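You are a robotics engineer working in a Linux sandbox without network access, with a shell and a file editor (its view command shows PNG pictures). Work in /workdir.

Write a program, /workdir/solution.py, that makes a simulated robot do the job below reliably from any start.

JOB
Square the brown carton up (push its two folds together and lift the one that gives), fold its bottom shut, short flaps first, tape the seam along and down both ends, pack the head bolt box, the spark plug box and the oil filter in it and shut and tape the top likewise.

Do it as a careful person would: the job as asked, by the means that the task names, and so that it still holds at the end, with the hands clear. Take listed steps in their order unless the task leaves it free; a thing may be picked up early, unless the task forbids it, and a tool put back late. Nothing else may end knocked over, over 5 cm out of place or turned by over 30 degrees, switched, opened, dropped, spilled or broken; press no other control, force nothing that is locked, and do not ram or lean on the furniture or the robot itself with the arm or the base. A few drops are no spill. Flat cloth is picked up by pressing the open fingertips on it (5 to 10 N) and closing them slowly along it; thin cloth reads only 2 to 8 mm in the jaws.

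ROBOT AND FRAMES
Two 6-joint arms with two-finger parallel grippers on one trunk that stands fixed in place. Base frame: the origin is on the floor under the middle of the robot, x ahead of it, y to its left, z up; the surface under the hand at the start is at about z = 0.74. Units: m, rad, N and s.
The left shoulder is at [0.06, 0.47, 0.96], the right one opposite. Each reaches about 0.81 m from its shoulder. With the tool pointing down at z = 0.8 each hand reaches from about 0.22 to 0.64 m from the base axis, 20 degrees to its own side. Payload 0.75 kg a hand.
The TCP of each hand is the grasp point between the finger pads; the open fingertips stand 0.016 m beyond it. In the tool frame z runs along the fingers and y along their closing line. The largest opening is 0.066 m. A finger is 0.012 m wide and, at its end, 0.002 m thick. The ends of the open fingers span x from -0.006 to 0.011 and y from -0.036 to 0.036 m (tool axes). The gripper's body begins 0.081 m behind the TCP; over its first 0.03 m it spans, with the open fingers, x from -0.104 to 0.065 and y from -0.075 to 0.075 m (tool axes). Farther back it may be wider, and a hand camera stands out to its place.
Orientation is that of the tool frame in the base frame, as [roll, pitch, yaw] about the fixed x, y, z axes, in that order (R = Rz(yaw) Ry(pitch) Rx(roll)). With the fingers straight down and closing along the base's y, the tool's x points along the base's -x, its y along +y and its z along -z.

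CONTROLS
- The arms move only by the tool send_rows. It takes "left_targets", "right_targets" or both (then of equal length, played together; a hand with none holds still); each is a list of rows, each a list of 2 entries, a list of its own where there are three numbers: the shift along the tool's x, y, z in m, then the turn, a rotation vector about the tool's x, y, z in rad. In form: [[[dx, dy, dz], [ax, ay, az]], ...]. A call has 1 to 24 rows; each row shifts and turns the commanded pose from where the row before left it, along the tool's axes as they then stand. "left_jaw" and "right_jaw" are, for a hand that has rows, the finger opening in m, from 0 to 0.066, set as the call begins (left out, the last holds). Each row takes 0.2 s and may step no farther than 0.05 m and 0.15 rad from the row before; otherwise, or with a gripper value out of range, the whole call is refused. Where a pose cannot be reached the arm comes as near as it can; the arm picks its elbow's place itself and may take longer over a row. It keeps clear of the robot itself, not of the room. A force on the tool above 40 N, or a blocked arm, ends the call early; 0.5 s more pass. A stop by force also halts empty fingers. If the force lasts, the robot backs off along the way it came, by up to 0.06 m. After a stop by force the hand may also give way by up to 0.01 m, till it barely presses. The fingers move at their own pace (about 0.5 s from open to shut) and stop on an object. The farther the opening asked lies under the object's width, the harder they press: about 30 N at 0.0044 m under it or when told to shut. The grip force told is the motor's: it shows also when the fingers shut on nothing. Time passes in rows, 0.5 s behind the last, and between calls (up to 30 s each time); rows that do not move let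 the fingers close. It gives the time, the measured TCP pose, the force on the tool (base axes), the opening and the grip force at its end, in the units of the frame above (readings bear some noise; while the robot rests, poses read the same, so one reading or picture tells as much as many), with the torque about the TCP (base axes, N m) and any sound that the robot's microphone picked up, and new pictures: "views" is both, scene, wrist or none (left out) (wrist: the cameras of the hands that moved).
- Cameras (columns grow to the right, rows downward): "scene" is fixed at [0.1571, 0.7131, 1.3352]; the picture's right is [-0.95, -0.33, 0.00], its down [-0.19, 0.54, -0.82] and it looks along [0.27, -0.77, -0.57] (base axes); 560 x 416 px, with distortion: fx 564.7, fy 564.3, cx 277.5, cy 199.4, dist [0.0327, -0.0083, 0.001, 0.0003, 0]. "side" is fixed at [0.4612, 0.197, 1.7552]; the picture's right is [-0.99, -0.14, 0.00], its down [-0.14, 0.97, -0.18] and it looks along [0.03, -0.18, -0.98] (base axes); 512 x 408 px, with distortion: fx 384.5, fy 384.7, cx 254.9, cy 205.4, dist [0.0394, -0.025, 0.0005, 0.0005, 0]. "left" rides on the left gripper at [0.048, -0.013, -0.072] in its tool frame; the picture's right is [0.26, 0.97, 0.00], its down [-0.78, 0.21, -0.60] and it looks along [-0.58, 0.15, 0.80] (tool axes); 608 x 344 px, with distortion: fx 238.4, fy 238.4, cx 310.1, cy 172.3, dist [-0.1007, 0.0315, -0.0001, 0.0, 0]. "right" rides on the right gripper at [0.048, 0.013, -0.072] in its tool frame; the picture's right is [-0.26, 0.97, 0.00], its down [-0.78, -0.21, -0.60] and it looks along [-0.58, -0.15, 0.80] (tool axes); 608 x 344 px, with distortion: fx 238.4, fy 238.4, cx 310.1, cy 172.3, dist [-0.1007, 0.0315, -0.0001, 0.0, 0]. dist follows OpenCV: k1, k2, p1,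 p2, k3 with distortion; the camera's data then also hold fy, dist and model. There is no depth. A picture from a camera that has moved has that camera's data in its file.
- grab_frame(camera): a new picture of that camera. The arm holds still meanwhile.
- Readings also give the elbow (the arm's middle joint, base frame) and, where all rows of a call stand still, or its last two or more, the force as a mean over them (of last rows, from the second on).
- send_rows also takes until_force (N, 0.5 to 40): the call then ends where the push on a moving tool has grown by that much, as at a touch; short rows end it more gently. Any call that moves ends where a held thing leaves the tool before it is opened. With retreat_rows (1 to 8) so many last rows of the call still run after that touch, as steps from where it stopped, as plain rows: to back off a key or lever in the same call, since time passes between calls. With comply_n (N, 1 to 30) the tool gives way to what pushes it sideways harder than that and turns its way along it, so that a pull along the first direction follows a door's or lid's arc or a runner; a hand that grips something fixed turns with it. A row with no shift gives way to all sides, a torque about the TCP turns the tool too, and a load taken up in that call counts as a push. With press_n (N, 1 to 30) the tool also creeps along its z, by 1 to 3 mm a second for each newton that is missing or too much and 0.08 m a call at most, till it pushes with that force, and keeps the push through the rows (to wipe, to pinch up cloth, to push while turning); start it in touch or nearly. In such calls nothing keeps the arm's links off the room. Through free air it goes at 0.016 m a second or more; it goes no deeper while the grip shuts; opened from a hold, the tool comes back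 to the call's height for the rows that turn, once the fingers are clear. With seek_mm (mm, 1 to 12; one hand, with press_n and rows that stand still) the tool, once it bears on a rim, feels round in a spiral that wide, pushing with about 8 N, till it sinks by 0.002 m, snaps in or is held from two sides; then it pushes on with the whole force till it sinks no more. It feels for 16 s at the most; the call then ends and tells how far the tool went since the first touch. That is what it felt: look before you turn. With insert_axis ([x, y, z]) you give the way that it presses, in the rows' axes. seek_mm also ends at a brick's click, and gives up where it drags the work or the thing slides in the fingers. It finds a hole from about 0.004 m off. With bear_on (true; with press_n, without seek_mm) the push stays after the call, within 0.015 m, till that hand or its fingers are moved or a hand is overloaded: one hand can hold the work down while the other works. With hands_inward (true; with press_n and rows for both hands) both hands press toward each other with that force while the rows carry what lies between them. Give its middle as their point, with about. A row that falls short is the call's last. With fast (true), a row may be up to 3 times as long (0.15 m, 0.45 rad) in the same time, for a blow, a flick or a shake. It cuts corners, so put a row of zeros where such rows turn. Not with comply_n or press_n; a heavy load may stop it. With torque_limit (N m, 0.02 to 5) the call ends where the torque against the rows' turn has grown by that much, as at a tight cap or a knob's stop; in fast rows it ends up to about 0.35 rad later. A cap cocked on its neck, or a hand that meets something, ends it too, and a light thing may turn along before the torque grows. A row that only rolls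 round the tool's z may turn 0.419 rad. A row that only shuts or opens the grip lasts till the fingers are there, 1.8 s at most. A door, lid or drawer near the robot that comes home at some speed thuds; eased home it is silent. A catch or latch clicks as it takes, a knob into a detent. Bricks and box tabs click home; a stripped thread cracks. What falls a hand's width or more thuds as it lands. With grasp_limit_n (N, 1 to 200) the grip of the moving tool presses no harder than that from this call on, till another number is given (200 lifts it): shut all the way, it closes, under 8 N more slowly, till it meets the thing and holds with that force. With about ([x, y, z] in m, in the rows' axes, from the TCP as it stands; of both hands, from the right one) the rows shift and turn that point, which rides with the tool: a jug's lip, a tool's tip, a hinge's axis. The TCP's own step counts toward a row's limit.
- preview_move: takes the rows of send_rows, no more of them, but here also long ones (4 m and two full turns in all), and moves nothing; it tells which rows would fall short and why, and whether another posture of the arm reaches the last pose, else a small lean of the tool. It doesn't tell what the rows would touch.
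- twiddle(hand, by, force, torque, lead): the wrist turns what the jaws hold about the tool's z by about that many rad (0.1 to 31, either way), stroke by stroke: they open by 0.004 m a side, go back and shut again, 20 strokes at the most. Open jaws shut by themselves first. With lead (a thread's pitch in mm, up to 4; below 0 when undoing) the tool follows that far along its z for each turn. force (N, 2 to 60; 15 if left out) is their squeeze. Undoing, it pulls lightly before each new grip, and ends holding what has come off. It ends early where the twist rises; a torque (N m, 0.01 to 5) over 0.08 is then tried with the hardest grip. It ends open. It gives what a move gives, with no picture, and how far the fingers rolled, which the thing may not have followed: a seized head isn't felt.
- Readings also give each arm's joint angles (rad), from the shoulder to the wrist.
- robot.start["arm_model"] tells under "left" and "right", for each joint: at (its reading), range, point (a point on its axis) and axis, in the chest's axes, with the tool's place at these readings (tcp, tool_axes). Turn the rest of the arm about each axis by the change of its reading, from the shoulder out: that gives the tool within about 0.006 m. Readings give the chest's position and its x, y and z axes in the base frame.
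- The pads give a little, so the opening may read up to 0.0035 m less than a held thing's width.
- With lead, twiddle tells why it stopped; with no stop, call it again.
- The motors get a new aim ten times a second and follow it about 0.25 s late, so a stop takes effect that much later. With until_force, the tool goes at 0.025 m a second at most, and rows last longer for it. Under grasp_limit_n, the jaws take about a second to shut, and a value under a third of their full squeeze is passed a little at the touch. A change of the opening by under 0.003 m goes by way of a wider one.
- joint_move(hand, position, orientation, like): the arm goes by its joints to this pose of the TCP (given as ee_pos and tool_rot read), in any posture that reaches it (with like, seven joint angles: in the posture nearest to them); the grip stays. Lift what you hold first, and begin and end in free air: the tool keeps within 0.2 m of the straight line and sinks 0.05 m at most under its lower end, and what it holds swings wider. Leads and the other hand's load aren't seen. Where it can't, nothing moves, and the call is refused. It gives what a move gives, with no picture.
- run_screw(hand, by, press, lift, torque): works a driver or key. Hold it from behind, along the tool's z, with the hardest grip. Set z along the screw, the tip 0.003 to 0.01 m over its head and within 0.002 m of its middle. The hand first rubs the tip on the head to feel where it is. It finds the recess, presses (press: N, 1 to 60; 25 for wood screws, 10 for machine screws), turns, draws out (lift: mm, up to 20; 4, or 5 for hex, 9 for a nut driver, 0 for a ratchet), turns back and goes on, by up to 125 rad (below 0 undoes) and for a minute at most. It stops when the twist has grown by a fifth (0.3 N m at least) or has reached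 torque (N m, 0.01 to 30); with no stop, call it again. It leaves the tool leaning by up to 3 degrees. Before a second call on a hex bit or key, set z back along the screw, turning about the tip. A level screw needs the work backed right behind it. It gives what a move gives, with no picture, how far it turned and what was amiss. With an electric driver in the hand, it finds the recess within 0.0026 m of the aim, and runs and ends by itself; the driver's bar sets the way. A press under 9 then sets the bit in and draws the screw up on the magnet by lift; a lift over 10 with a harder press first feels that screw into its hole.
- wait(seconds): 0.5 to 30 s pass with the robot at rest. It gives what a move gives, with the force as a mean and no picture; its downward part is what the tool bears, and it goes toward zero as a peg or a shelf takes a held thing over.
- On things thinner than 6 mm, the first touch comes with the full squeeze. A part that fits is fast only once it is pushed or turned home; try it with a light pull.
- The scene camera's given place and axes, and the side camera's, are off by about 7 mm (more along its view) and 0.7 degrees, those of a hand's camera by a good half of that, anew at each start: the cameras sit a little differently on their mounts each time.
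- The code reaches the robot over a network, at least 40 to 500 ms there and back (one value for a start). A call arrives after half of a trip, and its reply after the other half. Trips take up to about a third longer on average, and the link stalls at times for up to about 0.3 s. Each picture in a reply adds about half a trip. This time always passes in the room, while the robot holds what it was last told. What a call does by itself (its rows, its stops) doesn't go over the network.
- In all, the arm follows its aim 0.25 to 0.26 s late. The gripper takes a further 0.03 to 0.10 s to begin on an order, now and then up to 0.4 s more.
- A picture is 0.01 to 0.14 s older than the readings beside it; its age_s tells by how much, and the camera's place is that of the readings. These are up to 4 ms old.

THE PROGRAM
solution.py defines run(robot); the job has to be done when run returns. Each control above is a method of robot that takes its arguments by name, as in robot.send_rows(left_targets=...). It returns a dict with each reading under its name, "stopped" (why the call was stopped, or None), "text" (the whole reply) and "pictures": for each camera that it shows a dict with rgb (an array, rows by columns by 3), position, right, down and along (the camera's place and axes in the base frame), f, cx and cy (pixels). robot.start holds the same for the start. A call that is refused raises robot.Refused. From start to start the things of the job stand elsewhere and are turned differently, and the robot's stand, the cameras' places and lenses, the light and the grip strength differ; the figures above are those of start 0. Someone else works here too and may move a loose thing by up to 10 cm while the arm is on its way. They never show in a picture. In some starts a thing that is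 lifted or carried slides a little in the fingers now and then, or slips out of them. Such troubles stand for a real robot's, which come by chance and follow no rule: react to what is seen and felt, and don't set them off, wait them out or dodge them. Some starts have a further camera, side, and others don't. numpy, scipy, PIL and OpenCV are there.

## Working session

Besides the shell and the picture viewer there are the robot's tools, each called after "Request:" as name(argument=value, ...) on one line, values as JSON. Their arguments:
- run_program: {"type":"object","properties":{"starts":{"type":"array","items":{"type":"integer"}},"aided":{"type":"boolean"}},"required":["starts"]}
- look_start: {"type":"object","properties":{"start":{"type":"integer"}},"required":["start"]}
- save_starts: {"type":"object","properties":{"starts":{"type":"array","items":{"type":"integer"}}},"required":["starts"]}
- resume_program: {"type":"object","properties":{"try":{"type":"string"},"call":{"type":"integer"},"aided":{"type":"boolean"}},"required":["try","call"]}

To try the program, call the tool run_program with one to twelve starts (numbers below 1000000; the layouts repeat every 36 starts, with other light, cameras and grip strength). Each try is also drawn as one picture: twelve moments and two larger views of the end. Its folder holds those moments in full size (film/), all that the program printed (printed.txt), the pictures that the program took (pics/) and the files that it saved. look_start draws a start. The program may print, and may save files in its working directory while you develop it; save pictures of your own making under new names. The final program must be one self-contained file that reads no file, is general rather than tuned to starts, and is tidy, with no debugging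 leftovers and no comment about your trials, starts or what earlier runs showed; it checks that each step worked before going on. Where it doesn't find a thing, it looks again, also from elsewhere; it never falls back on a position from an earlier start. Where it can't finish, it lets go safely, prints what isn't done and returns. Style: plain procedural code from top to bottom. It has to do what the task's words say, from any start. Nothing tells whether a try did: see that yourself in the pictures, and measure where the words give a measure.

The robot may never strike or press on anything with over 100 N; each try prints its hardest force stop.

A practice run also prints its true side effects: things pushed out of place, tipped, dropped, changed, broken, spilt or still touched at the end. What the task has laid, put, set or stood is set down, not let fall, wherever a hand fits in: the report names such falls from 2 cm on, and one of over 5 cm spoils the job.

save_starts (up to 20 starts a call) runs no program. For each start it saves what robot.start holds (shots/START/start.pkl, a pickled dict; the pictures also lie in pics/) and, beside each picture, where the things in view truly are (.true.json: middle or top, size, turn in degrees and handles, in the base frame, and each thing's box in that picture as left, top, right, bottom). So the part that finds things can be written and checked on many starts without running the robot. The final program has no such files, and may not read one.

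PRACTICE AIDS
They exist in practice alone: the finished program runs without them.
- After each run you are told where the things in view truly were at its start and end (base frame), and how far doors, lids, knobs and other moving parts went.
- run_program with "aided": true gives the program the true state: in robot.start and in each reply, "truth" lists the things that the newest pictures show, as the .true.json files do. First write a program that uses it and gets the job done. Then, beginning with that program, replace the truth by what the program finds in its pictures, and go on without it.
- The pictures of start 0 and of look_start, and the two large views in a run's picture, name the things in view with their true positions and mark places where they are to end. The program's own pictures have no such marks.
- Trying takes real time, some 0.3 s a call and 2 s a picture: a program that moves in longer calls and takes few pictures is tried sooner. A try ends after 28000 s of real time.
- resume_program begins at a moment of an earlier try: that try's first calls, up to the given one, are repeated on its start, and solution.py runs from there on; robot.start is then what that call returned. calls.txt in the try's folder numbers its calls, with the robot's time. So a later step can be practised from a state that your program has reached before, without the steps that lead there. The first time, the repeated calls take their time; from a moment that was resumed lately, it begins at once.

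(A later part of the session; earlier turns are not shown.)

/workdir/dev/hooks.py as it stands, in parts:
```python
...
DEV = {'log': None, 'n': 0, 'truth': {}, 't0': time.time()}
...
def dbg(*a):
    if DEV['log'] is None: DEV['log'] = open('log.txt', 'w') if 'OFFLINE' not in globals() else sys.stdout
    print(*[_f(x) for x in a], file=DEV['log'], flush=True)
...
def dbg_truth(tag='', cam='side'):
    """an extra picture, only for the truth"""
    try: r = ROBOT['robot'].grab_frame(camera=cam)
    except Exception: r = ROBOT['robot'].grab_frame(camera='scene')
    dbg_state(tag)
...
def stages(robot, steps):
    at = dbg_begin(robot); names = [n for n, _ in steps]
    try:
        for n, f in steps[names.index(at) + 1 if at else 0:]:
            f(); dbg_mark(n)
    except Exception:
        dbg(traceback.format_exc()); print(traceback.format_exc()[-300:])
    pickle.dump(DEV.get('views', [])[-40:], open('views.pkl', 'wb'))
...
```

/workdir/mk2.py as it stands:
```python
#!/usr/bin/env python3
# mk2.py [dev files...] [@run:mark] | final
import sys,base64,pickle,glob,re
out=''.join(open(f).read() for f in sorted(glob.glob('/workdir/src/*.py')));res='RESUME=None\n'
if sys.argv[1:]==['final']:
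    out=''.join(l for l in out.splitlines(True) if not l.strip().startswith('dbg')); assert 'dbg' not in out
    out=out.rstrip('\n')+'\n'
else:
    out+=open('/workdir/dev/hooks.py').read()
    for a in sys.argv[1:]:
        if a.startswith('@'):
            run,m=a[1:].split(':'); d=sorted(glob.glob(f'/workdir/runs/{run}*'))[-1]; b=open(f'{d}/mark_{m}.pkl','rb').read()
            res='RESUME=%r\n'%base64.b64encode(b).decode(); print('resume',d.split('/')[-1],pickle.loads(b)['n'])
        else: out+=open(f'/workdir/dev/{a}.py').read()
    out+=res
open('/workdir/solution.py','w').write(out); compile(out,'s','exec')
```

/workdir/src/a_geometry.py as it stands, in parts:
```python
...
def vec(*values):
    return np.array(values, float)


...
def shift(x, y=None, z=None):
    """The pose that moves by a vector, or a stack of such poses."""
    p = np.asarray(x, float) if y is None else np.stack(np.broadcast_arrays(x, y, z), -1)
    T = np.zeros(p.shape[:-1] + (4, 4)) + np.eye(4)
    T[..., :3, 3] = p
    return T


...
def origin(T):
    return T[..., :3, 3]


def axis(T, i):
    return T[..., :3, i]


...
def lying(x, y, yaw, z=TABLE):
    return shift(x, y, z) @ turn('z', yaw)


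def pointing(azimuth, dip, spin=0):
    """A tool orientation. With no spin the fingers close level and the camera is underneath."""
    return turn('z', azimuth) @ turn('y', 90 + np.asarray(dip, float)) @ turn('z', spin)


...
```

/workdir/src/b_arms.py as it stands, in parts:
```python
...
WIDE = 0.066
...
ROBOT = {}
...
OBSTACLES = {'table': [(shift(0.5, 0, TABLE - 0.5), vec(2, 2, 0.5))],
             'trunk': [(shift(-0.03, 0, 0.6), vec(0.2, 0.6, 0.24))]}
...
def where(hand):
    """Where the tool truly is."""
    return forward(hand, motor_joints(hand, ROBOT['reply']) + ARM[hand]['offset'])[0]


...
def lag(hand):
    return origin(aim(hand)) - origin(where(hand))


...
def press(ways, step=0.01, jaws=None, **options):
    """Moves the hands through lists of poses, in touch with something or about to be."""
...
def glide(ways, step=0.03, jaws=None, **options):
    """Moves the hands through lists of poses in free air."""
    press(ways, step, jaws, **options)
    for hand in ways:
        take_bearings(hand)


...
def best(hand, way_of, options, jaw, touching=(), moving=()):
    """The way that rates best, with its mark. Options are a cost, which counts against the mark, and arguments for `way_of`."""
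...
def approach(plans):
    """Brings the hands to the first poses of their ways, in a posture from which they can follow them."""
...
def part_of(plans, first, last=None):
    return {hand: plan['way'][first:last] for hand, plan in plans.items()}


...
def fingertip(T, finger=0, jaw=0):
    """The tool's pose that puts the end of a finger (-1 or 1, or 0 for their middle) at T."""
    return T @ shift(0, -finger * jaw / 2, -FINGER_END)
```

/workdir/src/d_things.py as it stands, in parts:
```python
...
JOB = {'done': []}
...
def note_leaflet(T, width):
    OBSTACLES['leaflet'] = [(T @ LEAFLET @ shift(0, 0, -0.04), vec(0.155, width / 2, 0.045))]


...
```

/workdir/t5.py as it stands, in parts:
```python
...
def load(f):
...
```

```bash
cd /workdir && grep -v '^  \.' runs/058*/log.txt | grep -v '## down' | sed 's/ bB.*lw/ lw/' | cut -c1-150 | head -60; head -8 runs/058*/log.txt | cut -c1-100
```

```text
## start (0.434 -0.055 0.742) -100 0 lw=2 rw=2
approach {left:(1 ()) right:(1 ())}
TABLE 70 0 0.009174 0.002731
TRY 70 0 0 0.011 lags 0.003725 0.00475 zr 0.007678
   lags 0.009964 0.007639
## lifted (0.442 -0.046 0.751) -101 5 lw=2 rw=2
TRY 70 0 0 0.014 lags 0.005062 0.005149 zr 0.009583
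   lags 0.002813 0.0002723
## lifted (0.446 -0.042 0.742) -102 0 lw=2 rw=2
approach {left:(1 ()) right:(1 ())}
TABLE 60 0 0.006802 0.002335
TRY 60 0 0 0.011 lags 0.007957 0.005971 zr 0.00777
   lags 0.01473 0.008983
## lifted (0.45 -0.037 0.751) -103 5 lw=2 rw=2
TRY 60 0 0 0.014 lags 0.007781 0.006373 zr 0.009867
   lags 0.01505 0.008819
## lifted (0.453 -0.034 0.751) -104 5 lw=2 rw=2
approach {left:(0.8854 ()) right:(1 ())}
TABLE 70 90 0.002705 0.002747
TRY 70 90 0.066 0.011 lags 0.008863 0.005315 zr 0.007177
   lags 0.01402 0.009768
## lifted (0.454 -0.038 0.751) -104 5 lw=2 rw=2
TRY 70 90 0.066 0.014 lags 0.008907 0.005364 zr 0.008974
   lags 0.01519 0.008037
## lifted (0.458 -0.033 0.752) -105 5 lw=2 rw=2
approach {left:(0.7519 ()) right:(1 ())}
TABLE 53 90 0.002869 0.00254
TRY 53 90 0 0.011 lags 0.009668 0.005297 zr 0.006489
   lags 0.01268 0.01208
## lifted (0.457 -0.03 0.753) -104 4 lw=2 rw=2
TRY 53 90 0 0.014 lags 0.008674 -0.0005662 zr 0.01139
   lags 0.007319 -0.0007677
## lifted (0.455 -0.034 0.743) -104 1 lw=2 rw=2
approach {left:(0.55 ()) right:(1 ())}
TABLE 50 0 0.008385 0.002833
TRY 50 0 0 0.011 lags 0.009941 0.00342 zr 0.007482
   lags 0.01259 0.01081
## lifted (0.462 -0.028 0.75) -104 4 lw=2 rw=2
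TRY 50 0 0 0.014 lags 0.005195 0.000224 zr 0.01288
   lags 0.001959 0.0002596
## lifted (0.455 -0.038 0.742) -104 0 lw=2 rw=2
MARK pops 167 real 181 s cpu 2
## start (0.434 -0.055 0.742) -100 0 bB=0 bT=0 bw=178 fB=0 lB=0 lT=0 lw=2 rw=2
approach {left:(1 ()) right:(1 ())}
  .55 t115 l [0.443 0.082 0.821] e[-2 -1 -4] r[1 0 0] F[ 3 -2  4] g0.0
  .56 t118 r [ 0.375 -0.306  0.836] e[2 0 0] r[-1  0 -1] F[3 1 4] g66.0
  .57 t119 l [0.444 0.076 0.776] e[ 0 -2  1] r[0 0 0] F[-9  6  3] g0.0 r [ 0.374 -0.302  0.786] e[ 0
  .58 t121 l [0.443 0.078 0.763] e[-1  0 -2] r[0 0 0] F[ 3 -1  3] g0.0 r [ 0.373 -0.3    0.771] e[-1
  .59 t121 l [0.444 0.077 0.764] e[ 0 -1  1] r[0 0 0] F[-10   9   2] g0.0 r [ 0.374 -0.301  0.771] e
  .60 t122 r [ 0.374 -0.301  0.769] e[ 0 -1  1] r[0 0 0] F[-4  0  5] g66.0
```

```bash
cd /workdir && for r in 008 009 010 021; do echo == $r; ls runs/${r}*/ | tr '\n' ' '; cat runs/${r}*/log.txt runs/${r}*/printed.txt 2>/dev/null | cut -c1-175 | grep -v '^$' | head -34 | tail -26; done
```

```text
== 008
calls.txt film film.png log.txt pics printed.txt solution.py jump left 2.4 [ 0.  1. -2.]
jump right 5.3 [ -3.   0. -12.]
 l t 6.8 at [0.41  0.109 0.762] err [ -5   4 -10] rot [ 0.9  1.2 -0.2] F [-12  10  14] gap 0.0
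 r t 6.8 at [ 0.41  -0.321  0.764] err [-6 -1 -9] rot [-0.5  1.7  0.3] F [4 1 2] gap 0.0
TEXT ['stopped in row 3 (left hand): the force on the tool passed its limit at 40 N (the readings are from after the stop); the commanded pose is now the measured one']
 l t 8.1 at [0.412 0.104 0.762] err [-3  4  5] rot [-0.3  1.4  0.3] F [-1  1  3] gap 0.0
 r t 8.1 at [ 0.41  -0.319  0.756] err [-7 -2 -4] rot [-0.   1.8 -0. ] F [ 1  2 -1] gap 0.0
TEXT ['stopped in row 4 (left hand): the force on the tool passed its limit at 40 N (the readings are from after the stop); the commanded pose is now the measured one']
 l t 9.8 at [0.422 0.096 0.762] err [7 8 5] rot [ 0.1 -0.3  0.7] F [ 2 -3  1] gap 0.0
 r t 9.8 at [ 0.417 -0.308  0.762] err [ 0 -1  2] rot [-0.  -0.2  0.1] F [0 1 0] gap 0.0
##  [0.418, -0.036, 0.742] -90.0 0 bB=0 bT=0 bw=178 fT=0 lB=0 lT=0 lw=2 rB=0 rT=0 rw=2
 r t 11.2 at [ 0.414 -0.304  0.758] err [-2 -1 -4] rot [ 0.1  0.6 -0. ] F [-6 -3  5] gap 0.0
##  [0.418, -0.032, 0.742] -90.0 0 bB=0 bT=0 bw=178 fT=0 lB=0 lT=0 lw=2 rB=0 rT=0 rw=2
 r t 13.4 at [ 0.415 -0.299  0.781] err [-2 -1 -1] rot [-0.   0.5  0.3] F [ 9  1 -8] gap 0.0
##  [0.418, -0.031, 0.742] -90.0 0 bB=0 bT=0 bw=178 fT=0 lB=0 lT=0 lw=2 rB=0 rT=0 rw=2
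 r t 14.6 at [ 0.415 -0.288  0.799] err [-2 -1 -2] rot [-0.2  0.3 -0. ] F [-1  0 -6] gap 0.0
## 20 [0.418, -0.031, 0.742] -90.0 0 bB=0 bT=0 bw=178 fT=0 lB=0 lT=0 lw=2 rB=0 rT=0 rw=2
 r t 16.3 at [ 0.414 -0.264  0.841] err [-2 -2 -2] rot [-0.2  0.4 -0.1] F [-2  0 -7] gap 0.0
## 40 [0.418, -0.031, 0.742] -90.0 0 bB=0 bT=0 bw=178 fB=0 fT=0 lB=0 lT=0 lw=2 rB=0 rT=0 rw=2
 r t 17.9 at [ 0.415 -0.227  0.872] err [-1 -2 -2] rot [-0.5  0.4  0.2] F [-2 -1 -7] gap 0.0
## 60 [0.418, -0.031, 0.742] -90.0 0 bB=0 bT=0 bw=178 fB=0 fT=0 lB=0 lT=0 lw=2 rB=0 rT=0 rw=2
 r t 20.0 at [ 0.415 -0.159  0.887] err [-1 -4 -6] rot [-1.   0.7 -0. ] F [-8 -6  2] gap 0.0
## 90 [0.418, -0.031, 0.742] -90.0 0 bB=0 bT=0 bw=178 fB=0 fT=0 lB=0 lT=0 lw=2 rB=0 rT=0 rw=2
 r t 21.9 at [ 0.415 -0.246  0.91 ] err [-1 -1 -3] rot [-0.3  0.4 -0.2] F [10  4 -3] gap 0.0
## released [0.418, -0.031, 0.742] -90.0 0 bB=0 bT=0 bw=178 fB=0 fT=0 lB=0 lT=0 lw=2 rB=0 rT=0 rw=2
## 5s [0.418, -0.031, 0.742] -90.0 0 bB=0 bT=0 bw=178 fB=0 fT=0 lB=0 lT=0 lw=2 rB=0 rT=0 rw=2
== 009
calls.txt film film.png log.txt pics printed.txt solution.py  r t 6.0 at [ 0.416 -0.319  0.772] err [-1  1 -1] rot [ 0.1  0.2 -0.2] F [-7 -2  5] gap 0.0
TEXT ["stopped in row 5 (left hand): the force on the tool changed by as much as was asked; the commanded pose now lies on the row's line, as far along as the tool got"]
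touch l t 7.6 at [0.417 0.104 0.761] err [ 2 -1 20] rot [-0.7  0.1  0.3] F [1 0 1] gap 0.0
TEXT ["stopped in row 3 (right hand): the force on the tool changed by as much as was asked; the commanded pose now lies on the row's line, as far along as the tool got"]
touch r t 8.9 at [ 0.416 -0.32   0.77 ] err [ 0  0 27] rot [-0.1  0.2 -0.1] F [ 0  0 -2] gap 0.0
 l t 9.7 at [0.416 0.105 0.762] err [-2  1 -2] rot [ 0.5  0.3 -0.3] F [ 5 -4 -8] gap 0.0
 r t 9.7 at [ 0.416 -0.319  0.775] err [0 1 1] rot [0.1 0.1 0.1] F [ 7  0 -6] gap 0.0
 l t 11.2 at [0.417 0.095 0.762] err [ 0  2 -3] rot [ 0.6  0.1 -0.1] F [-7  9  7] gap 0.0
 r t 11.2 at [ 0.416 -0.308  0.771] err [ 0 -1 -2] rot [ 0.1  0.  -0.2] F [-6 -2  5] gap 0.0
##  [0.418, -0.036, 0.742] -90.0 0 bB=0 bT=0 bw=178 fB=0 lB=0 lT=0 lw=2 rB=0 rT=0 rw=2
touch r t 13.8 at [ 0.414 -0.278  0.771] err [-2 -1 -2] rot [-0.   0.6  0.1] F [-7 -3  4] gap 0.0
##  [0.418, -0.036, 0.742] -90.0 0 bB=0 bT=0 bw=178 fB=0 lB=0 lT=0 lw=2 rB=0 rT=0 rw=2
 r t 14.9 at [ 0.414 -0.275  0.771] err [-2 -2 -2] rot [-0.1  0.6  0.1] F [-7 -3  4] gap 0.0
 r t 16.7 at [ 0.416 -0.27   0.795] err [-1  0  2] rot [-0.2 -0.   0.2] F [-1 -1 -5] gap 0.0
##  [0.418, -0.036, 0.742] -90.0 0 bB=0 bT=0 bw=178 fB=0 fT=0 lB=0 lT=0 lw=2 rB=0 rT=0 rw=2
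 r t 18.2 at [ 0.416 -0.286  0.801] err [-1  0  0] rot [0.1 0.1 0.2] F [-2  0 -6] gap 0.0
## 20 [0.418, -0.036, 0.742] -90.0 0 bB=0 bT=0 bw=178 fB=0 lB=0 lT=0 lw=2 rB=0 rT=0 rw=2
 r t 19.9 at [ 0.415 -0.264  0.843] err [-2 -2  0] rot [-0.2  0.2  0.1] F [-2 -1 -6] gap 0.0
## 40 [0.418, -0.036, 0.742] -90.0 0 bB=0 bT=0 bw=178 fB=0 fT=0 lB=0 lT=0 lw=2 rB=0 rT=0 rw=2
 r t 21.5 at [ 0.415 -0.228  0.874] err [-1 -3 -1] rot [-0.6  0.   0.2] F [-2 -1 -6] gap 0.0
## 60 [0.418, -0.036, 0.742] -90.0 0 bB=0 bT=0 bw=178 fB=0 fT=0 lB=0 lT=0 lw=2 rB=0 rT=0 rw=2
 r t 23.6 at [ 0.415 -0.157  0.888] err [-2 -2 -5] rot [-0.7  0.5  0.1] F [-8 -6  2] gap 0.0
## 90 [0.418, -0.036, 0.742] -90.0 0 bB=0 bT=0 bw=178 fB=0 fT=0 lB=0 lT=0 lw=2 rB=0 rT=0 rw=2
 r t 25.5 at [ 0.414 -0.246  0.912] err [-2 -1 -1] rot [-0.1  0.1 -0.1] F [ 9  4 -2] gap 0.0
## released [0.418, -0.036, 0.742] -90.0 0 bB=0 bT=0 bw=178 fB=0 fT=0 lB=0 lT=0 lw=2 rB=0 rT=0 rw=2
## 5s [0.418, -0.036, 0.742] -90.0 0 bB=0 bT=0 bw=178 fB=0 fT=0 lB=0 lT=0 lw=2 rB=0 rT=0 rw=2
== 010
calls.txt film film.png log.txt pics printed.txt solution.py feel l t 7.7 at [0.418 0.105 0.764] err [3 0 1] rot [-0.4 -0.5  0.1] F [-3  3  4] gap 0.0
feel r t 7.7 at [ 0.416 -0.319  0.764] err [ 0  1 -1] rot [0.  0.2 0.3] F [-7 -2  5] gap 0.0
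feel l t 8.5 at [0.418 0.105 0.762] err [3 0 2] rot [-0.5 -0.5  0.3] F [-7  6  8] gap 0.0
feel r t 8.5 at [ 0.416 -0.319  0.76 ] err [ 0  1 -1] rot [0.  0.2 0.4] F [-7 -1  5] gap 0.0
feel l t 9.4 at [0.418 0.104 0.761] err [ 3 -1  6] rot [-0.9 -0.7  0.3] F [-10  10  14] gap 0.0
feel r t 9.4 at [ 0.416 -0.319  0.757] err [ 0  1 -1] rot [0.  0.2 0.3] F [-6 -2  5] gap 0.0
feel r t 10.2 at [ 0.417 -0.319  0.756] err [1 1 3] rot [ 0.2 -0.3  0.7] F [-12  -5  17] gap 0.0
 l t 11.3 at [0.417 0.107 0.766] err [2 2 3] rot [-0.2 -0.4  0.3] F [ 8 -6 -8] gap 0.0
 r t 11.3 at [ 0.416 -0.319  0.762] err [0 1 4] rot [ 0.1 -0.5  0.2] F [ 9  1 -6] gap 0.0
 l t 12.6 at [0.418 0.096 0.763] err [3 3 0] rot [-0.2  0.   0.5] F [-6  6  5] gap 0.0
 r t 12.6 at [ 0.416 -0.308  0.758] err [-1  2  0] rot [ 0.3 -0.1 -0.1] F [-7 -2  5] gap 0.0
##  [0.418, -0.036, 0.742] -90.0 0 bB=0 bT=0 bw=178 fB=0 lB=0 lT=0 lw=2 rB=0 rT=0 rw=2
feel r t 13.8 at [ 0.416 -0.305  0.757] err [-1  1 -1] rot [ 0.1 -0.2  0. ] F [-7 -3  4] gap 0.0
feel r t 14.6 at [ 0.416 -0.3    0.757] err [ 0  2 -1] rot [ 0.1 -0.2  0.2] F [-7 -3  6] gap 0.0
feel r t 15.4 at [ 0.417 -0.299  0.757] err [ 1 -1 -1] rot [-0.1 -0.3 -0.2] F [-7 -6  4] gap 0.0
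feel r t 16.3 at [ 0.419 -0.298  0.757] err [ 2 -4 -2] rot [-0.2 -0.2 -0.6] F [-7 -9  6] gap 0.0
##  [0.419, -0.027, 0.742] -90.0 0 bT=0 bw=178 fB=0 fT=0 lB=0 lT=0 lw=2 rB=0 rT=0 rw=2
 r t 18.4 at [ 0.419 -0.296  0.778] err [ 3 -6  0] rot [-0.3 -0.5 -0.6] F [ 6 -7 -8] gap 0.0
##  [0.42, -0.026, 0.748] -90.0 3 bT=0 bw=178 fB=0 fT=0 lB=0 lT=0 lw=2 rB=0 rT=0 rw=2
 r t 19.6 at [ 0.42  -0.293  0.801] err [ 4 -7  0] rot [-0.6 -0.6 -0.5] F [-2 -9 -5] gap 0.0
## 20 [0.421, -0.025, 0.754] -90.0 7 bT=0 bw=178 fB=0 fT=0 lB=0 lT=0 lw=2 rB=0 rT=0 rw=2
 r t 21.3 at [ 0.426 -0.278  0.847] err [ 10 -16   4] rot [-0.7 -1.7 -1.5] F [  0 -15  -2] gap 0.0
## 40 [0.425, -0.023, 0.751] -90.0 5 bB=0 bT=0 bw=154 fB=0 fT=0 lB=0 lT=0 lw=25 rB=0 rT=0 rw=25
 r t 23.0 at [ 0.42  -0.229  0.879] err [ 4 -4  5] rot [ 0.  -1.2 -0.4] F [-2 -6 -3] gap 0.0
## 60 [0.425, -0.026, 0.742] -90.0 0 bB=0 bT=0 bw=123 fB=0 fT=0 lB=0 lT=0 lw=56 rB=0 rT=0 rw=56
 r t 25.1 at [ 0.423 -0.157  0.905] err [ 7 -2 12] rot [ 0.7 -1.7 -0.6] F [-6 -7 10] gap 0.0
== 021
calls.txt film film.png log.txt mark_opened.pkl mark_overbent.pkl pics printed.txt solution.py feel l t 7.9 at [0.414 0.104 0.763] err [-1 -1  0] rot [-0.3 -0.  -0.2] F [-5  6  5] gap 0.0
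feel r t 7.9 at [ 0.415 -0.284  0.774] err [-3  1 -1] rot [-0.1  0.3  0.3] F [-3  0  4] gap 0.0659
feel l t 8.7 at [0.415 0.104 0.761] err [ 0 -1  2] rot [-0.4 -0.1 -0.2] F [-9  9 12] gap 0.0
feel r t 8.7 at [ 0.414 -0.284  0.769] err [-4  1 -2] rot [-0.1  0.7  0.3] F [-6 -2  4] gap 0.0659
feel l t 9.7 at [0.416 0.103 0.761] err [ 1 -2  6] rot [-0.8 -0.4 -0.3] F [-10  10  15] gap 0.0
feel r t 9.7 at [ 0.417 -0.283  0.767] err [-1  1  0] rot [ 0.3  0.  -0. ] F [-2 -1  4] gap 0.0659
feel r t 10.6 at [ 0.418 -0.284  0.767] err [0 1 4] rot [ 0.4  0.1 -0.4] F [-12  -5  15] gap 0.0659
 l t 11.4 at [0.415 0.105 0.766] err [0 0 2] rot [-0.5 -0.2 -0.5] F [ 7 -6 -8] gap 0.0
 r t 11.4 at [ 0.419 -0.284  0.772] err [1 1 3] rot [ 0.3 -0.4  0.2] F [ 3  1 -6] gap 0.0659
tips [ 0.41890625 -0.307235    0.74342771] [0.4178121  0.09357062 0.75461199]
 l t 13.1 at [0.415 0.089 0.762] err [ 0  2 -2] rot [-0.  -0.1 -0.3] F [-7  7  6] gap 0.0
 r t 13.1 at [ 0.419 -0.275  0.77 ] err [1 2 0] rot [-0.  -0.4  0. ] F [-8 -4  4] gap 0.0659
##  [0.418, -0.036, 0.742] -90.0 0 bB=0 bT=0 bw=178 fB=0 fT=0 lB=0 lT=0 lw=2 rB=0 rT=0
feel r t 14.1 at [ 0.419 -0.271  0.769] err [1 2 0] rot [ 0.  -0.2  0.1] F [-9 -4  4] gap 0.0659
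feel r t 15.0 at [ 0.42  -0.27   0.769] err [ 2 -1  0] rot [-0.2 -0.2 -0. ] F [-9 -6  4] gap 0.0659
feel r t 15.8 at [ 0.42  -0.269  0.769] err [ 2 -4 -1] rot [-0.5 -0.2 -0.1] F [ -9 -10   6] gap 0.0659
##  [0.419, -0.034, 0.742] -90.0 0 bB=0 bT=0 bw=178 fB=0 fT=0 lB=0 lT=0 lw=2
tips [ 0.4198077  -0.29224412  0.74044715] [0.41954701 0.07891259 0.75042498]
 l t 17.9 at [0.427 0.078 0.762] err [12 13 -1] rot [ 0.3 -0.3  1.6] F [-4 12  7] gap 0.0
 r t 17.9 at [ 0.422 -0.269  0.838] err [ 4 -8  1] rot [-0.5 -0.8 -0.3] F [-1 -6 -7] gap 0.0659
##  None None None bB=0 bT=0 bw=178 fB=0 fT=0 lB=0 lT=0 lw=2
##  None None None bB=0 bT=0 bw=178 fB=0 fT=0 lB=0 lT=0 lw=2 rB=0 rT=0 rw=2
tips [ 0.42276895 -0.29271895  0.80931306] [0.43029326 0.06709939 0.75103398]
 l t 20.1 at [0.418 0.028 0.763] err [3 4 0] rot [-0.1 -0.1  0.2] F [-7  9  7] gap 0.0
 r t 20.1 at [ 0.419 -0.251  0.891] err [ 1 -1  2] rot [-0.  -0.8  0.4] F [ 2  0 -4] gap 0.0659
##  None None None bB=0 bT=0 bw=178 fB=0 fT=0 lB=0 lT=0 lw=2 rB=0 rT=0 rw=2
```

```bash
cd /workdir && cat > dev/p1.py <<'E'
def pops():
    OBSTACLES.pop('back of the table',0); note_leaflet(lying(0.67,-0.14,0),0.44)
    dbg_truth('start'); c=DEV['fresh']['brown carton']; off=JOB['tube'][:3]-vec(*c['centre'][:2],c['yaw'])
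    def frame():
        c=DEV['fresh']['brown carton']; return lying(*(vec(*c['centre'][:2],c['yaw'])+off))
    F=frame()
    def L(u,z,dip,spin): return fingertip(F@shift(u-0.11,-0.02,z)@pointing(0,dip,spin))
    def R(u,z): return fingertip(F@shift(0.26-u,-0.02,z)@pointing(180,70,90),-1,WIDE)
    zr=0.0026
    for dip,spin,zl,h,lift in ((53,90,0.002,0.010,0.02),(53,90,0.002,0.010,0.06),(64,90,0.002,0.010,0.02),(50,0,0.008,0.010,0.06),(53,90,0.002,0.010,0.0)):
        F=frame(); along=axis(F,0)
        plans={'left':best('left',lambda:[L(-0.025,0.05,dip,spin),L(-0.02,0.02,dip,spin)],[(0,)],0,('table',),('carton',)),
               'right':best('right',lambda:[R(-0.02,0.05),R(-0.015,0.02)],[(0,)],WIDE,('table',),('carton',))}
        approach(plans); glide(part_of(plans,1,2),0.02)
        glide({'left':[L(-0.015,zl+0.003,dip,spin)],'right':[R(-0.012,zr+h)]},0.005)
        press({'left':[L(0.002,zl,dip,spin)],'right':[R(0.008,zr+h)]},0.003)
        dbg('TRY',dip,spin,h,lift,'lags',lag('left')@along,-lag('right')@along,'zr',origin(where('right'))[2]-origin(R(0,zr))[2])
        d=0.37-np.sqrt(0.37**2-lift**2)
        press({'left':[L(0.004,zl,dip,spin)],'right':[R(0.008+d,zr+h+lift)]},0.006)
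        top=0
        try:
            for k in range(1,9):
                press({'left':[L(0.004+0.0025*k,zl,dip,spin)],'right':[R(0.008+d+0.0025*k,zr+h+lift)]},0.006)
                s=(lag('left')-lag('right'))@along; dbg('   lags',lag('left')@along,-lag('right')@along,np.linalg.norm(ROBOT['reply']['left_ft_force']),ROBOT['reply']['right_ft_force']@along)
                if s<top+0.001 or s>0.042 or np.linalg.norm(ROBOT['reply']['left_ft_force'])>35: break
                top=s
        except RuntimeError as e: dbg(e)
        dbg_truth('lifted')
        press({'left':[L(0.002,zl,dip,spin)],'right':[R(0.004,zr+h)]},0.008); press({'left':[L(-0.025,zl+0.004,dip,spin)],'right':[R(-0.018,zr+h)]})
        glide({'left':[L(-0.025,0.05,dip,spin)],'right':[R(-0.02,0.05)]}); dbg_truth('down')
def run(robot): stages(robot,[('survey',survey),('pops',pops)])
E
./mk2.py p1 @056_start0:survey
```

```text
resume 056_start0 53
```

Request:
resume_program(try="056_start0", call=53, aided=true)

```text
start 0: the program ran to its end; ended at 206 s after 80 calls; force stops 1, the hardest at 40 N; side effects: none; picture: runs/059_start0/film.png
truly, at the start (base frame, m): brown carton middle [0.434, -0.055, 0.742], turned -100.0 degrees; head bolt box middle [0.543, 0.262, 0.763], turned -105.0 degrees; brown carton inside top [0.39, -0.047, 0.818], turned -100.0 degrees; spark plug box middle [0.465, 0.282, 0.761], turned -105.0 degrees; oil filter middle [0.389, 0.302, 0.775], turned -105.0 degrees; order board middle [0.46, 0.283, 0.749], turned -105.0 degrees; brown carton back bottom flap middle [0.321, -0.187, 0.751], turned to 0.0 degrees (shut 90.0, open 0.0); brown carton front bottom flap middle [0.346, -0.039, 0.742], turned to 0.0 degrees (shut 90.0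, open 0.0); brown carton left bottom flap middle [0.356, -0.005, 0.748], turned to 0.0 degrees (shut 90.0, open 0.0); brown carton back wall middle [0.408, -0.202, 0.751], turned to 178.0 degrees (shut 90.0, open 0.0); brown carton left wall middle [0.44, -0.02, 0.748], turned to 2.0 degrees (shut 90.0, open 0.0); brown carton back top flap middle [0.496, -0.217, 0.751], turned to 0.0 degrees (shut 90.0, open 0.0); brown carton left top flap middle [0.524, -0.035, 0.748], turned to 0.0 degrees (shut 90.0, open 0.0); brown carton front top flap middle [0.521, -0.07, 0.742], turned to 0.0 degrees (shut 90.0, open 0.0)
truly, at the end (base frame, m): brown carton middle [0.446, -0.05, 0.742], turned -101.0 degrees; head bolt box middle [0.543, 0.262, 0.763], turned -105.0 degrees; brown carton inside top [0.402, -0.041, 0.818], turned -101.0 degrees; spark plug box middle [0.465, 0.282, 0.761], turned -105.0 degrees; oil filter middle [0.389, 0.302, 0.775], turned -105.0 degrees; brown carton right wall middle [0.409, -0.232, 0.744], turned to 2.0 degrees (shut 90.0, open 0.0); brown carton right bottom flap middle [0.326, -0.215, 0.744], turned to 0.0 degrees (shut 90.0, open 0.0); brown carton left wall middle [0.453, -0.016, 0.748], turned to 2.0 degrees (shut 90.0, open 0.0); brown carton back wall middle [0.416, -0.197, 0.751], turned to 178.0 degrees (shut 90.0, open 0.0); brown carton left bottom flap middle [0.37, 0.001, 0.748], turned to 0.0 degrees (shut 90.0, open 0.0); brown carton back bottom flap middle [0.329, -0.18, 0.751], turned to 0.0 degrees (shut 90.0, open 0.0); red tape gun middle [0.447, -0.394, 0.769], turned 0.0 degrees; brown carton right top flap middle [0.492, -0.249, 0.744], turned to 0.0 degrees (shut 90.0, open 0.0); brown carton left top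 flap middle [0.536, -0.033, 0.748], turned to 0.0 degrees (shut 90.0, open 0.0); brown carton back top flap middle [0.503, -0.215, 0.751], turned to 0.0 degrees (shut 90.0, open 0.0); brown carton front bottom flap middle [0.359, -0.033, 0.742], turned to 0.0 degrees (shut 90.0, open 0.0)
truly, parts that move: brown carton back bottom flap turns from 90 (shut) to 0 (open) degrees: 0 at the start, 0 to 0 on the way, 0 at the end; brown carton front bottom flap turns from 90 (shut) to 0 (open) degrees: 0 at the start, 0 to 0 on the way, 0 at the end; brown carton left bottom flap turns from 90 (shut) to 0 (open) degrees: 0 at the start, 0 to 0 on the way, 0 at the end; brown carton back wall turns from 90 (shut) to 0 (open) degrees: 178 at the start, 172.2 to 178 on the way, 178 at the end; brown carton left wall turns from 90 (shut) to 0 (open) degrees: 2 at the start, 2 to 7.8 on the way, 2 at the end; brown carton back top flap turns from 90 (shut) to 0 (open) degrees: 0 at the start, 0 to 0 on the way, 0 at the end; brown carton left top flap turns from 90 (shut) to 0 (open) degrees: 0 at the start, 0 to 0 on the way, 0 at the end; brown carton front top flap turns from 90 (shut) to 0 (open) degrees: 0 at the start, 0 to 0 on the way, 0 at the end
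```

```bash
cd /workdir && grep -v '^  \.' runs/059*/log.txt | sed 's/ bB.*lw/ lw/' | cut -c1-150 | head -70
```

```text
## start (0.434 -0.055 0.742) -100 0 lw=2 rw=2
approach {left:(1 ()) right:(1 ())}
TRY 53 90 0.01 0.02 lags 0.006249 0.004346 zr 0.0071
   lags 0.01045 0.00689 24.58 16.73
   lags 0.01276 0.009283 28.89 18.06
   lags 0.01513 0.012 32.7 20
   lags 0.01765 0.01438 36.44 23.08
## lifted (0.44 -0.052 0.749) -101 2 lw=2 rw=2
## down (0.435 -0.052 0.742) -100 0 lw=2 rw=2
approach {left:(1 ()) right:(1 ())}
TRY 53 90 0.01 0.06 lags 0.005594 0.005261 zr 0.00751
   lags 0.004992 0.001157 17.23 6.158
   lags 0.004225 0.0007769 14.79 5.517
## lifted (0.436 -0.057 0.744) -100 1 lw=2 rw=2
## down (0.435 -0.058 0.742) -100 0 lw=2 rw=2
approach {left:(1 ()) right:(1 ())}
TRY 64 90 0.01 0.02 lags 0.006604 0.005454 zr 0.008705
   lags 0.01027 0.008105 22.68 14.43
   lags 0.01285 0.01007 25.1 18.09
   lags 0.01558 0.01264 26.97 20.58
   lags 0.01797 0.01415 26.57 24.13
   lags 0.02056 0.0163 30.82 24.92
   lags 0.0233 0.01881 31.93 28.04
## lifted (0.445 -0.057 0.742) -102 0 lw=7 rw=7
## down (0.439 -0.056 0.742) -101 0 lw=2 rw=2
approach {left:(1 ()) right:(1 ())}
TRY 50 0 0.01 0.06 lags 0.006104 0.005705 zr 0.008996
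   lags 0.01092 0.007193 17.41 12.08
   lags 0.01333 0.009828 23.04 17.44
   lags 0.0157 0.01231 24.96 20.09
   lags 0.01834 0.01462 27 24.09
   lags 0.02083 0.01682 29.8 26.64
   lags 0.02314 0.01933 32.07 28.89
## lifted (0.45 -0.054 0.759) -103 9 lw=2 rw=2
## down (0.443 -0.053 0.742) -102 0 lw=2 rw=2
approach {left:(1 ()) right:(1 ())}
TRY 53 90 0.01 0 lags 0.006211 0.004583 zr 0.007495
   lags 0.01052 0.006795 22.16 15.68
   lags 0.01314 0.009216 23.92 19.75
   lags 0.01577 0.01135 26.15 22.37
   lags 0.01867 0.01326 29.06 27.4
   lags 0.0217 0.01528 29.2 29.52
   lags 0.02473 0.01721 31.06 32.34
a move was cut short: stopped in row 1 (right hand): the force on the tool passed its limit at 40 N (the readings are from after the stop); the comman
## lifted (0.454 -0.05 0.744) -104 1 lw=2 rw=2
## down (0.446 -0.05 0.742) -101 0 lw=2 rw=2
MARK pops 133 real 138 s cpu 1
```

```bash
cd /workdir && python3 - <<'E'
import json,glob
T={}
for f in glob.glob('shots/24/pics/*.true.json'):
    d=json.load(open(f)); d=d['things'] if isinstance(d,dict) else d
    for t in d: T[t['name']]=t
for n,t in T.items():
    if n.startswith('brown'): print({k:v for k,v in t.items() if k not in('box',)})
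E
grep '^  \.' runs/059*/log.txt | sed -n '27,42p' | cut -c1-170; cat runs/021*/log.txt | sed -n '35,44p' | cut -c1-150; grep -n "def opened" -A32 dev/e6.py dev/e5.py | cut -c1-200 | head -50
```

```text
{'name': 'brown carton', 'centre': [0.418, -0.036, 0.742], 'size': [0.22, 0.101, 0.004], 'yaw': -90.0, 'tilt': 0, 'foot_top_z': [0.74, 0.743]}
{'name': 'brown carton inside', 'top': [0.373, -0.036, 0.818], 'size': [0.208, 0.138], 'yaw': -90.0}
{'name': 'brown carton left bottom flap', 'centre': [0.333, -0.001, 0.748], 'handles': [[0.303, -0.025, 0.749]], 'moves': 'turns', 'axis': [0.0, -1.0, 0.03], 'pivot': [0.371, -0.001, 0.748], 'now': 0.0, 'shut_open': [90.0, 0.0]}
{'name': 'brown carton front bottom flap', 'centre': [0.329, -0.036, 0.742], 'handles': [[0.299, 0.0, 0.742]], 'moves': 'turns', 'axis': [0.0, 1.0, 0.0], 'pivot': [0.367, -0.036, 0.742], 'now': 0.0, 'shut_open': [90.0, 0.0]}
{'name': 'brown carton left wall', 'centre': [0.418, -0.001, 0.748], 'moves': 'turns', 'axis': [-1.0, 0.0, 0.0], 'pivot': [0.418, -0.076, 0.749], 'now': 2.0, 'shut_open': [90.0, 0.0]}
{'name': 'brown carton back bottom flap', 'centre': [0.329, -0.186, 0.751], 'handles': [[0.299, -0.221, 0.751]], 'moves': 'turns', 'axis': [0.0, -1.0, 0.0], 'pivot': [0.367, -0.186, 0.751], 'now': 0.0, 'shut_open': [90.0, 0.0]}
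{'name': 'brown carton back wall', 'centre': [0.418, -0.186, 0.751], 'moves': 'turns', 'axis': [-1.0, 0.0, 0.0], 'pivot': [0.418, -0.296, 0.749], 'now': 178.0, 'shut_open': [90.0, 0.0]}
{'name': 'brown carton left top flap', 'centre': [0.503, -0.001, 0.748], 'handles': [[0.533, -0.001, 0.748]], 'moves': 'turns', 'axis': [0.0, 1.0, -0.03], 'pivot': [0.465, -0.001, 0.748], 'now': 0.0, 'shut_open': [90.0, 0.0]}
{'name': 'brown carton front top flap', 'centre': [0.507, -0.036, 0.742], 'handles': [[0.537, -0.036, 0.742]], 'moves': 'turns', 'axis': [0.0, -1.0, 0.0], 'pivot': [0.469, -0.036, 0.742], 'now': 0.0, 'shut_open': [90.0, 0.0]}
{'name': 'brown carton back top flap', 'centre': [0.507, -0.186, 0.751], 'handles': [[0.537, -0.186, 0.751]], 'moves': 'turns', 'axis': [0.0, 1.0, 0.0], 'pivot': [0.469, -0.186, 0.751], 'now': 0.0, 'shut_open': [90.0, 0.0]}
  .86 t155 l [0.445 0.077 0.775] e[0 0 1] r[0 0 0] F[-7  6  4] g0.0 r [ 0.374 -0.304  0.786] e[-1  0 -1] r[0 0 0] F[2 2 4] g66.0
  .87 t156 l [0.443 0.071 0.759] e[-1  0 -1] r[0 0 0] F[-9  7  4] g0.0 r [ 0.375 -0.301  0.779] e[0 0 0] r[0 0 0] F[-8 -3  4] g66.0
  .88 t158 l [0.446 0.061 0.758] e[5 6 1] r[ 0 -1  0] F[-11  15   6] g0.0 r [ 0.379 -0.286  0.778] e[ 0 -5 -1] r[0 0 0] F[-10 -10   6] g66.0
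  .89 t159 l [0.447 0.06  0.758] e[7 7 1] r[ 0 -1  1] F[-11  15   6] g0.0 r [ 0.379 -0.286  0.797] e[ 0 -6 -2] r[0 0 0] F[-2 -7 -8] g66.0
  .90 t160 l [0.449 0.059 0.757] e[9 9 1] r[ 0 -1  1] F[-10  18   9] g0.0 r [ 0.378 -0.286  0.796] e[-1 -8 -3] r[0 1 0] F[-10 -13   4] g66.0
  .91 t161 l [0.45  0.059 0.758] e[10 11  1] r[ 0 -1  1] F[-12  20  10] g0.0 r [ 0.379 -0.286  0.794] e[ -1 -10  -5] r[-1  1  0] F[-11 -16   3] g66.0
  .92 t162 l [0.451 0.059 0.758] e[12 14  1] r[ 1 -1  1] F[-10  23  10] g0.0 r [ 0.379 -0.286  0.793] e[ -1 -13  -6] r[-1  1  0] F[-13 -19   4] g66.0
  .93 t163 l [0.453 0.059 0.758] e[14 16  1] r[ 1 -1  1] F[-10  22  10] g0.0 r [ 0.38  -0.285  0.792] e[ -1 -14  -7] r[-1  1 -1] F[-13 -22   5] g66.0
  .94 t163 l [0.454 0.059 0.757] e[16 18  1] r[ 1 -1  1] F[-11  26  12] g0.0 r [ 0.38  -0.284  0.792] e[ -1 -16  -7] r[-1  1 -1] F[-13 -23   5] g66.0
  .95 t164 l [0.456 0.059 0.758] e[18 20  1] r[ 1 -1  1] F[-12  27  12] g0.0 r [ 0.381 -0.285  0.792] e[ -1 -19  -7] r[-1  1 -1] F[-15 -26   6] g66.0
  .97 t166 l [0.449 0.061 0.757] e[7 6 1] r[0 0 1] F[12 -7 -5] g0.0 r [ 0.378 -0.286  0.778] e[-1 -1 -1] r[0 0 0] F[2 0 5] g66.0
  .98 t167 l [0.448 0.081 0.763] e[2 0 3] r[0 0 0] F[11 -7 -5] g0.0 r [ 0.375 -0.305  0.781] e[1 1 2] r[1 0 0] F[ 8  3 -7] g66.0
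  .99 t168 l [0.448 0.082 0.807] e[2 0 2] r[0 0 0] F[-2  0 -6] g0.0 r [ 0.375 -0.309  0.817] e[ 1 -1  0] r[0 0 0] F[-2  0 -6] g66.0
  .101 t172 l [0.451 0.087 0.8  ] e[-3  0 -2] r[0 1 0] F[ 1 -1  2] g0.0
  .102 t173 l [0.453 0.081 0.773] e[1 0 0] r[0 0 0] F[-9  6  4] g0.0 r [ 0.376 -0.3    0.787] e[1 1 1] r[0 0 0] F[-4 -2  5] g66.0
  .103 t174 l [0.45  0.076 0.763] e[-1 -1  0] r[0 0 0] F[-7  6  4] g0.0 r [ 0.373 -0.298  0.777] e[-2  0 -2] r[0 1 0] F[-7 -4  5] g66.0
##  None None None bB=0 bT=0 bw=178 fB=0 fT=0 lB=0 lT=0 lw=2
tips [ 0.42004846 -0.27438735  0.86216594] [0.42087172 0.01726211 0.75166209]
TEXT ['stopped in row 6 (left hand): the force on the tool passed its limit at 40 N (the readings are from after the stop); the commanded pose is now 
 l t 22.8 at [ 0.437 -0.008  0.763] err [22 24  0] rot [ 0.6 -0.5  2. ] F [0 0 0] gap 0.0
 r t 22.8 at [ 0.429 -0.252  0.918] err [ 11 -18  11] rot [-0.6 -1.8 -2. ] F [-2  0  0] gap 0.0659
##  None None None bB=0 bT=0 bw=178 fB=0 fT=0 lB=0 lT=0 lw=2
##  None None None bB=0 bT=0 bw=178 fB=0 fT=0 lB=0 lT=0 lw=2
tips [ 0.42880448 -0.27580526  0.89006627] [ 0.44051797 -0.0191223   0.75180619]
MARK opened 24
 r t 25.1 at [ 0.437 -0.251  0.915] err [ 9 -5 20] rot [ 1.8 -2.2 -0.5] F [-12 -20  23] gap 0.0662
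dev/e6.py:1:def opened(): pass
dev/e6.py-2-def finger(p,R,s): return (np.array(p)-0.016*R[:,2]-s*0.033*R[:,1],R)
dev/e6.py-3-def tipof(ps,s): return ps[0]+0.016*ps[1][:,2]+s*0.033*ps[1][:,1]
dev/e6.py-4-def here():
dev/e6.py-5-    c=TR['brown carton']; yaw=K['yaw']=c['yaw']; K['o']=A(*c['centre'][:2],TABLE); return carton()
dev/e6.py-6-def carton():
dev/e6.py-7-    o,yaw=K['o'],K['yaw']; u=Rz(rad(yaw))[:,0]; v=Rz(rad(yaw))[:,1]
dev/e6.py-8-    return u,v,(lambda a,b,z: o+a*u+b*v+z*EZ)
dev/e6.py-9-def overbent():
dev/e6.py-10-    u,v,P=here(); p,R=aim('right')
dev/e6.py-11-    circ=lambda a: 0.15*(u*np.cos(rad(a))+EZ*np.sin(rad(a)))
dev/e6.py-12-    path({'right':[(p-circ(90)+circ(a)+0.004*u,R) for a in range(80,25,-10)]},step=0.03); snap('side','back')
dev/e6.py-13-    RR=tool(K['yaw']+180,70,90); C=lambda a: P(0.11,0,0.004)+circ(a)
dev/e6.py-14-    fly({'right':aim('right',0.04*u+0.06*EZ)})
dev/e6.py-15-    fly({'right':finger(C(30)+0.03*u+0.04*EZ,RR,-1)},jaws={'right':0.066})
dev/e6.py-16-    fly({'right':finger(C(30)+0.02*u-0.012*EZ,RR,-1)}); snap('side','regrip'); u,v,P=here()
dev/e6.py-17-    path({'right':[finger(C(a)-0.012*EZ,RR,-1) for a in range(30,86,5)]},step=0.015); snap('side',85)
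dev/e6.py-18-    R=tool(K['yaw']+180,78,90); p=C(85)+0.002*u; p[2]=TABLE+0.155-0.066*np.cos(rad(78))
dev/e6.py-19-    go({'right':finger(p,R,-1)},step=0.005,turn=0.04); feel({'right':-EZ},0.024,step=0.003,limit=0.003); snap('side','pressed')
dev/e6.py-20-    go({'left':aim('left',-0.03*u)},step=0.02)
dev/e6.py-21-    go({'left':aim('left',-0.12*u-0.04*v+0.15*EZ)})
dev/e6.py-22-    q=tipof(aim('right'),1); last=85
dev/e6.py-23-    arc=lambda a: finger(q+circ(a)-circ(85),tool(K['yaw']+180,min(88,78+(a-85)/3),90),1)
dev/e6.py-24-    for a in (150,):
dev/e6.py-25-        path({'right':[arc(b) for b in np.arange(last+5,a+1,5)]},step=0.015); snap('side',a); last=a
dev/e6.py-26-    path({'right':[arc(b) for b in np.arange(145,94,-5)]},step=0.015); snap('side',95)
dev/e6.py-27-    go({'right':aim('right',0.03*EZ)},step=0.01); snap('scene','released')
dev/e6.py-28-    S['robot'].wait(seconds=5); snap('side','5s')
dev/e6.py-29-def walls(c,B,half,tau,d):
dev/e6.py-30-    u=B[:,0]; d=B@d; out={}
dev/e6.py-31-    for (h,s),t in zip((('left',1),('right',-1)),rad(tau)):
dev/e6.py-32-        R=frame(s*u*np.cos(t)-d*np.sin(t),-d); out[h]=(c-s*half*u-R@A(-0.006,0,0.016),R)
dev/e6.py-33-    return out
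--
dev/e5.py:20:def opened():
dev/e5.py-21-    u,v,P=carton()
dev/e5.py-22-    go({'right':aim('right',0.018*EZ-0.002*u),'left':aim('left')},step=0.005)
dev/e5.py-23-    for k in range(9):
dev/e5.py-24-        go({'right':aim('right',-0.004*u),'left':aim('left')},step=0.004); snap('right')
dev/e5.py-25-        if TR['brown carton back wall']['now']<175: break
dev/e5.py-26-def overbent():
dev/e5.py-27-    u,v,P=carton(); p=tipof(aim('right'),-1); R=tool(K['yaw']+180,78,90)
dev/e5.py-28-    p[2]=TABLE+0.15-0.004-0.066*np.cos(rad(78))
dev/e5.py-29-    go({'right':finger(p,R,-1)},step=0.005,turn=0.04); snap('side','pressed'); snap('right')
dev/e5.py-30-    go({'left':aim('left',-0.03*u)},step=0.02)
dev/e5.py-31-    go({'left':aim('left',-0.12*u-0.04*v+0.15*EZ)})
dev/e5.py-32-    q=tipof(aim('right'),1); last=90
dev/e5.py-33-    arc=lambda a: finger(q+0.15*(u*np.cos(rad(a))+EZ*(np.sin(rad(a))-1)),tool(K['yaw']+180,min(88,78+(a-90)/3),90),1)
dev/e5.py-34-    for a in (110,130,145):
dev/e5.py-35-        path({'right':[arc(b) for b in np.arange(last+5,a+1,5)]},step=0.015); snap('side',a); last=a
```

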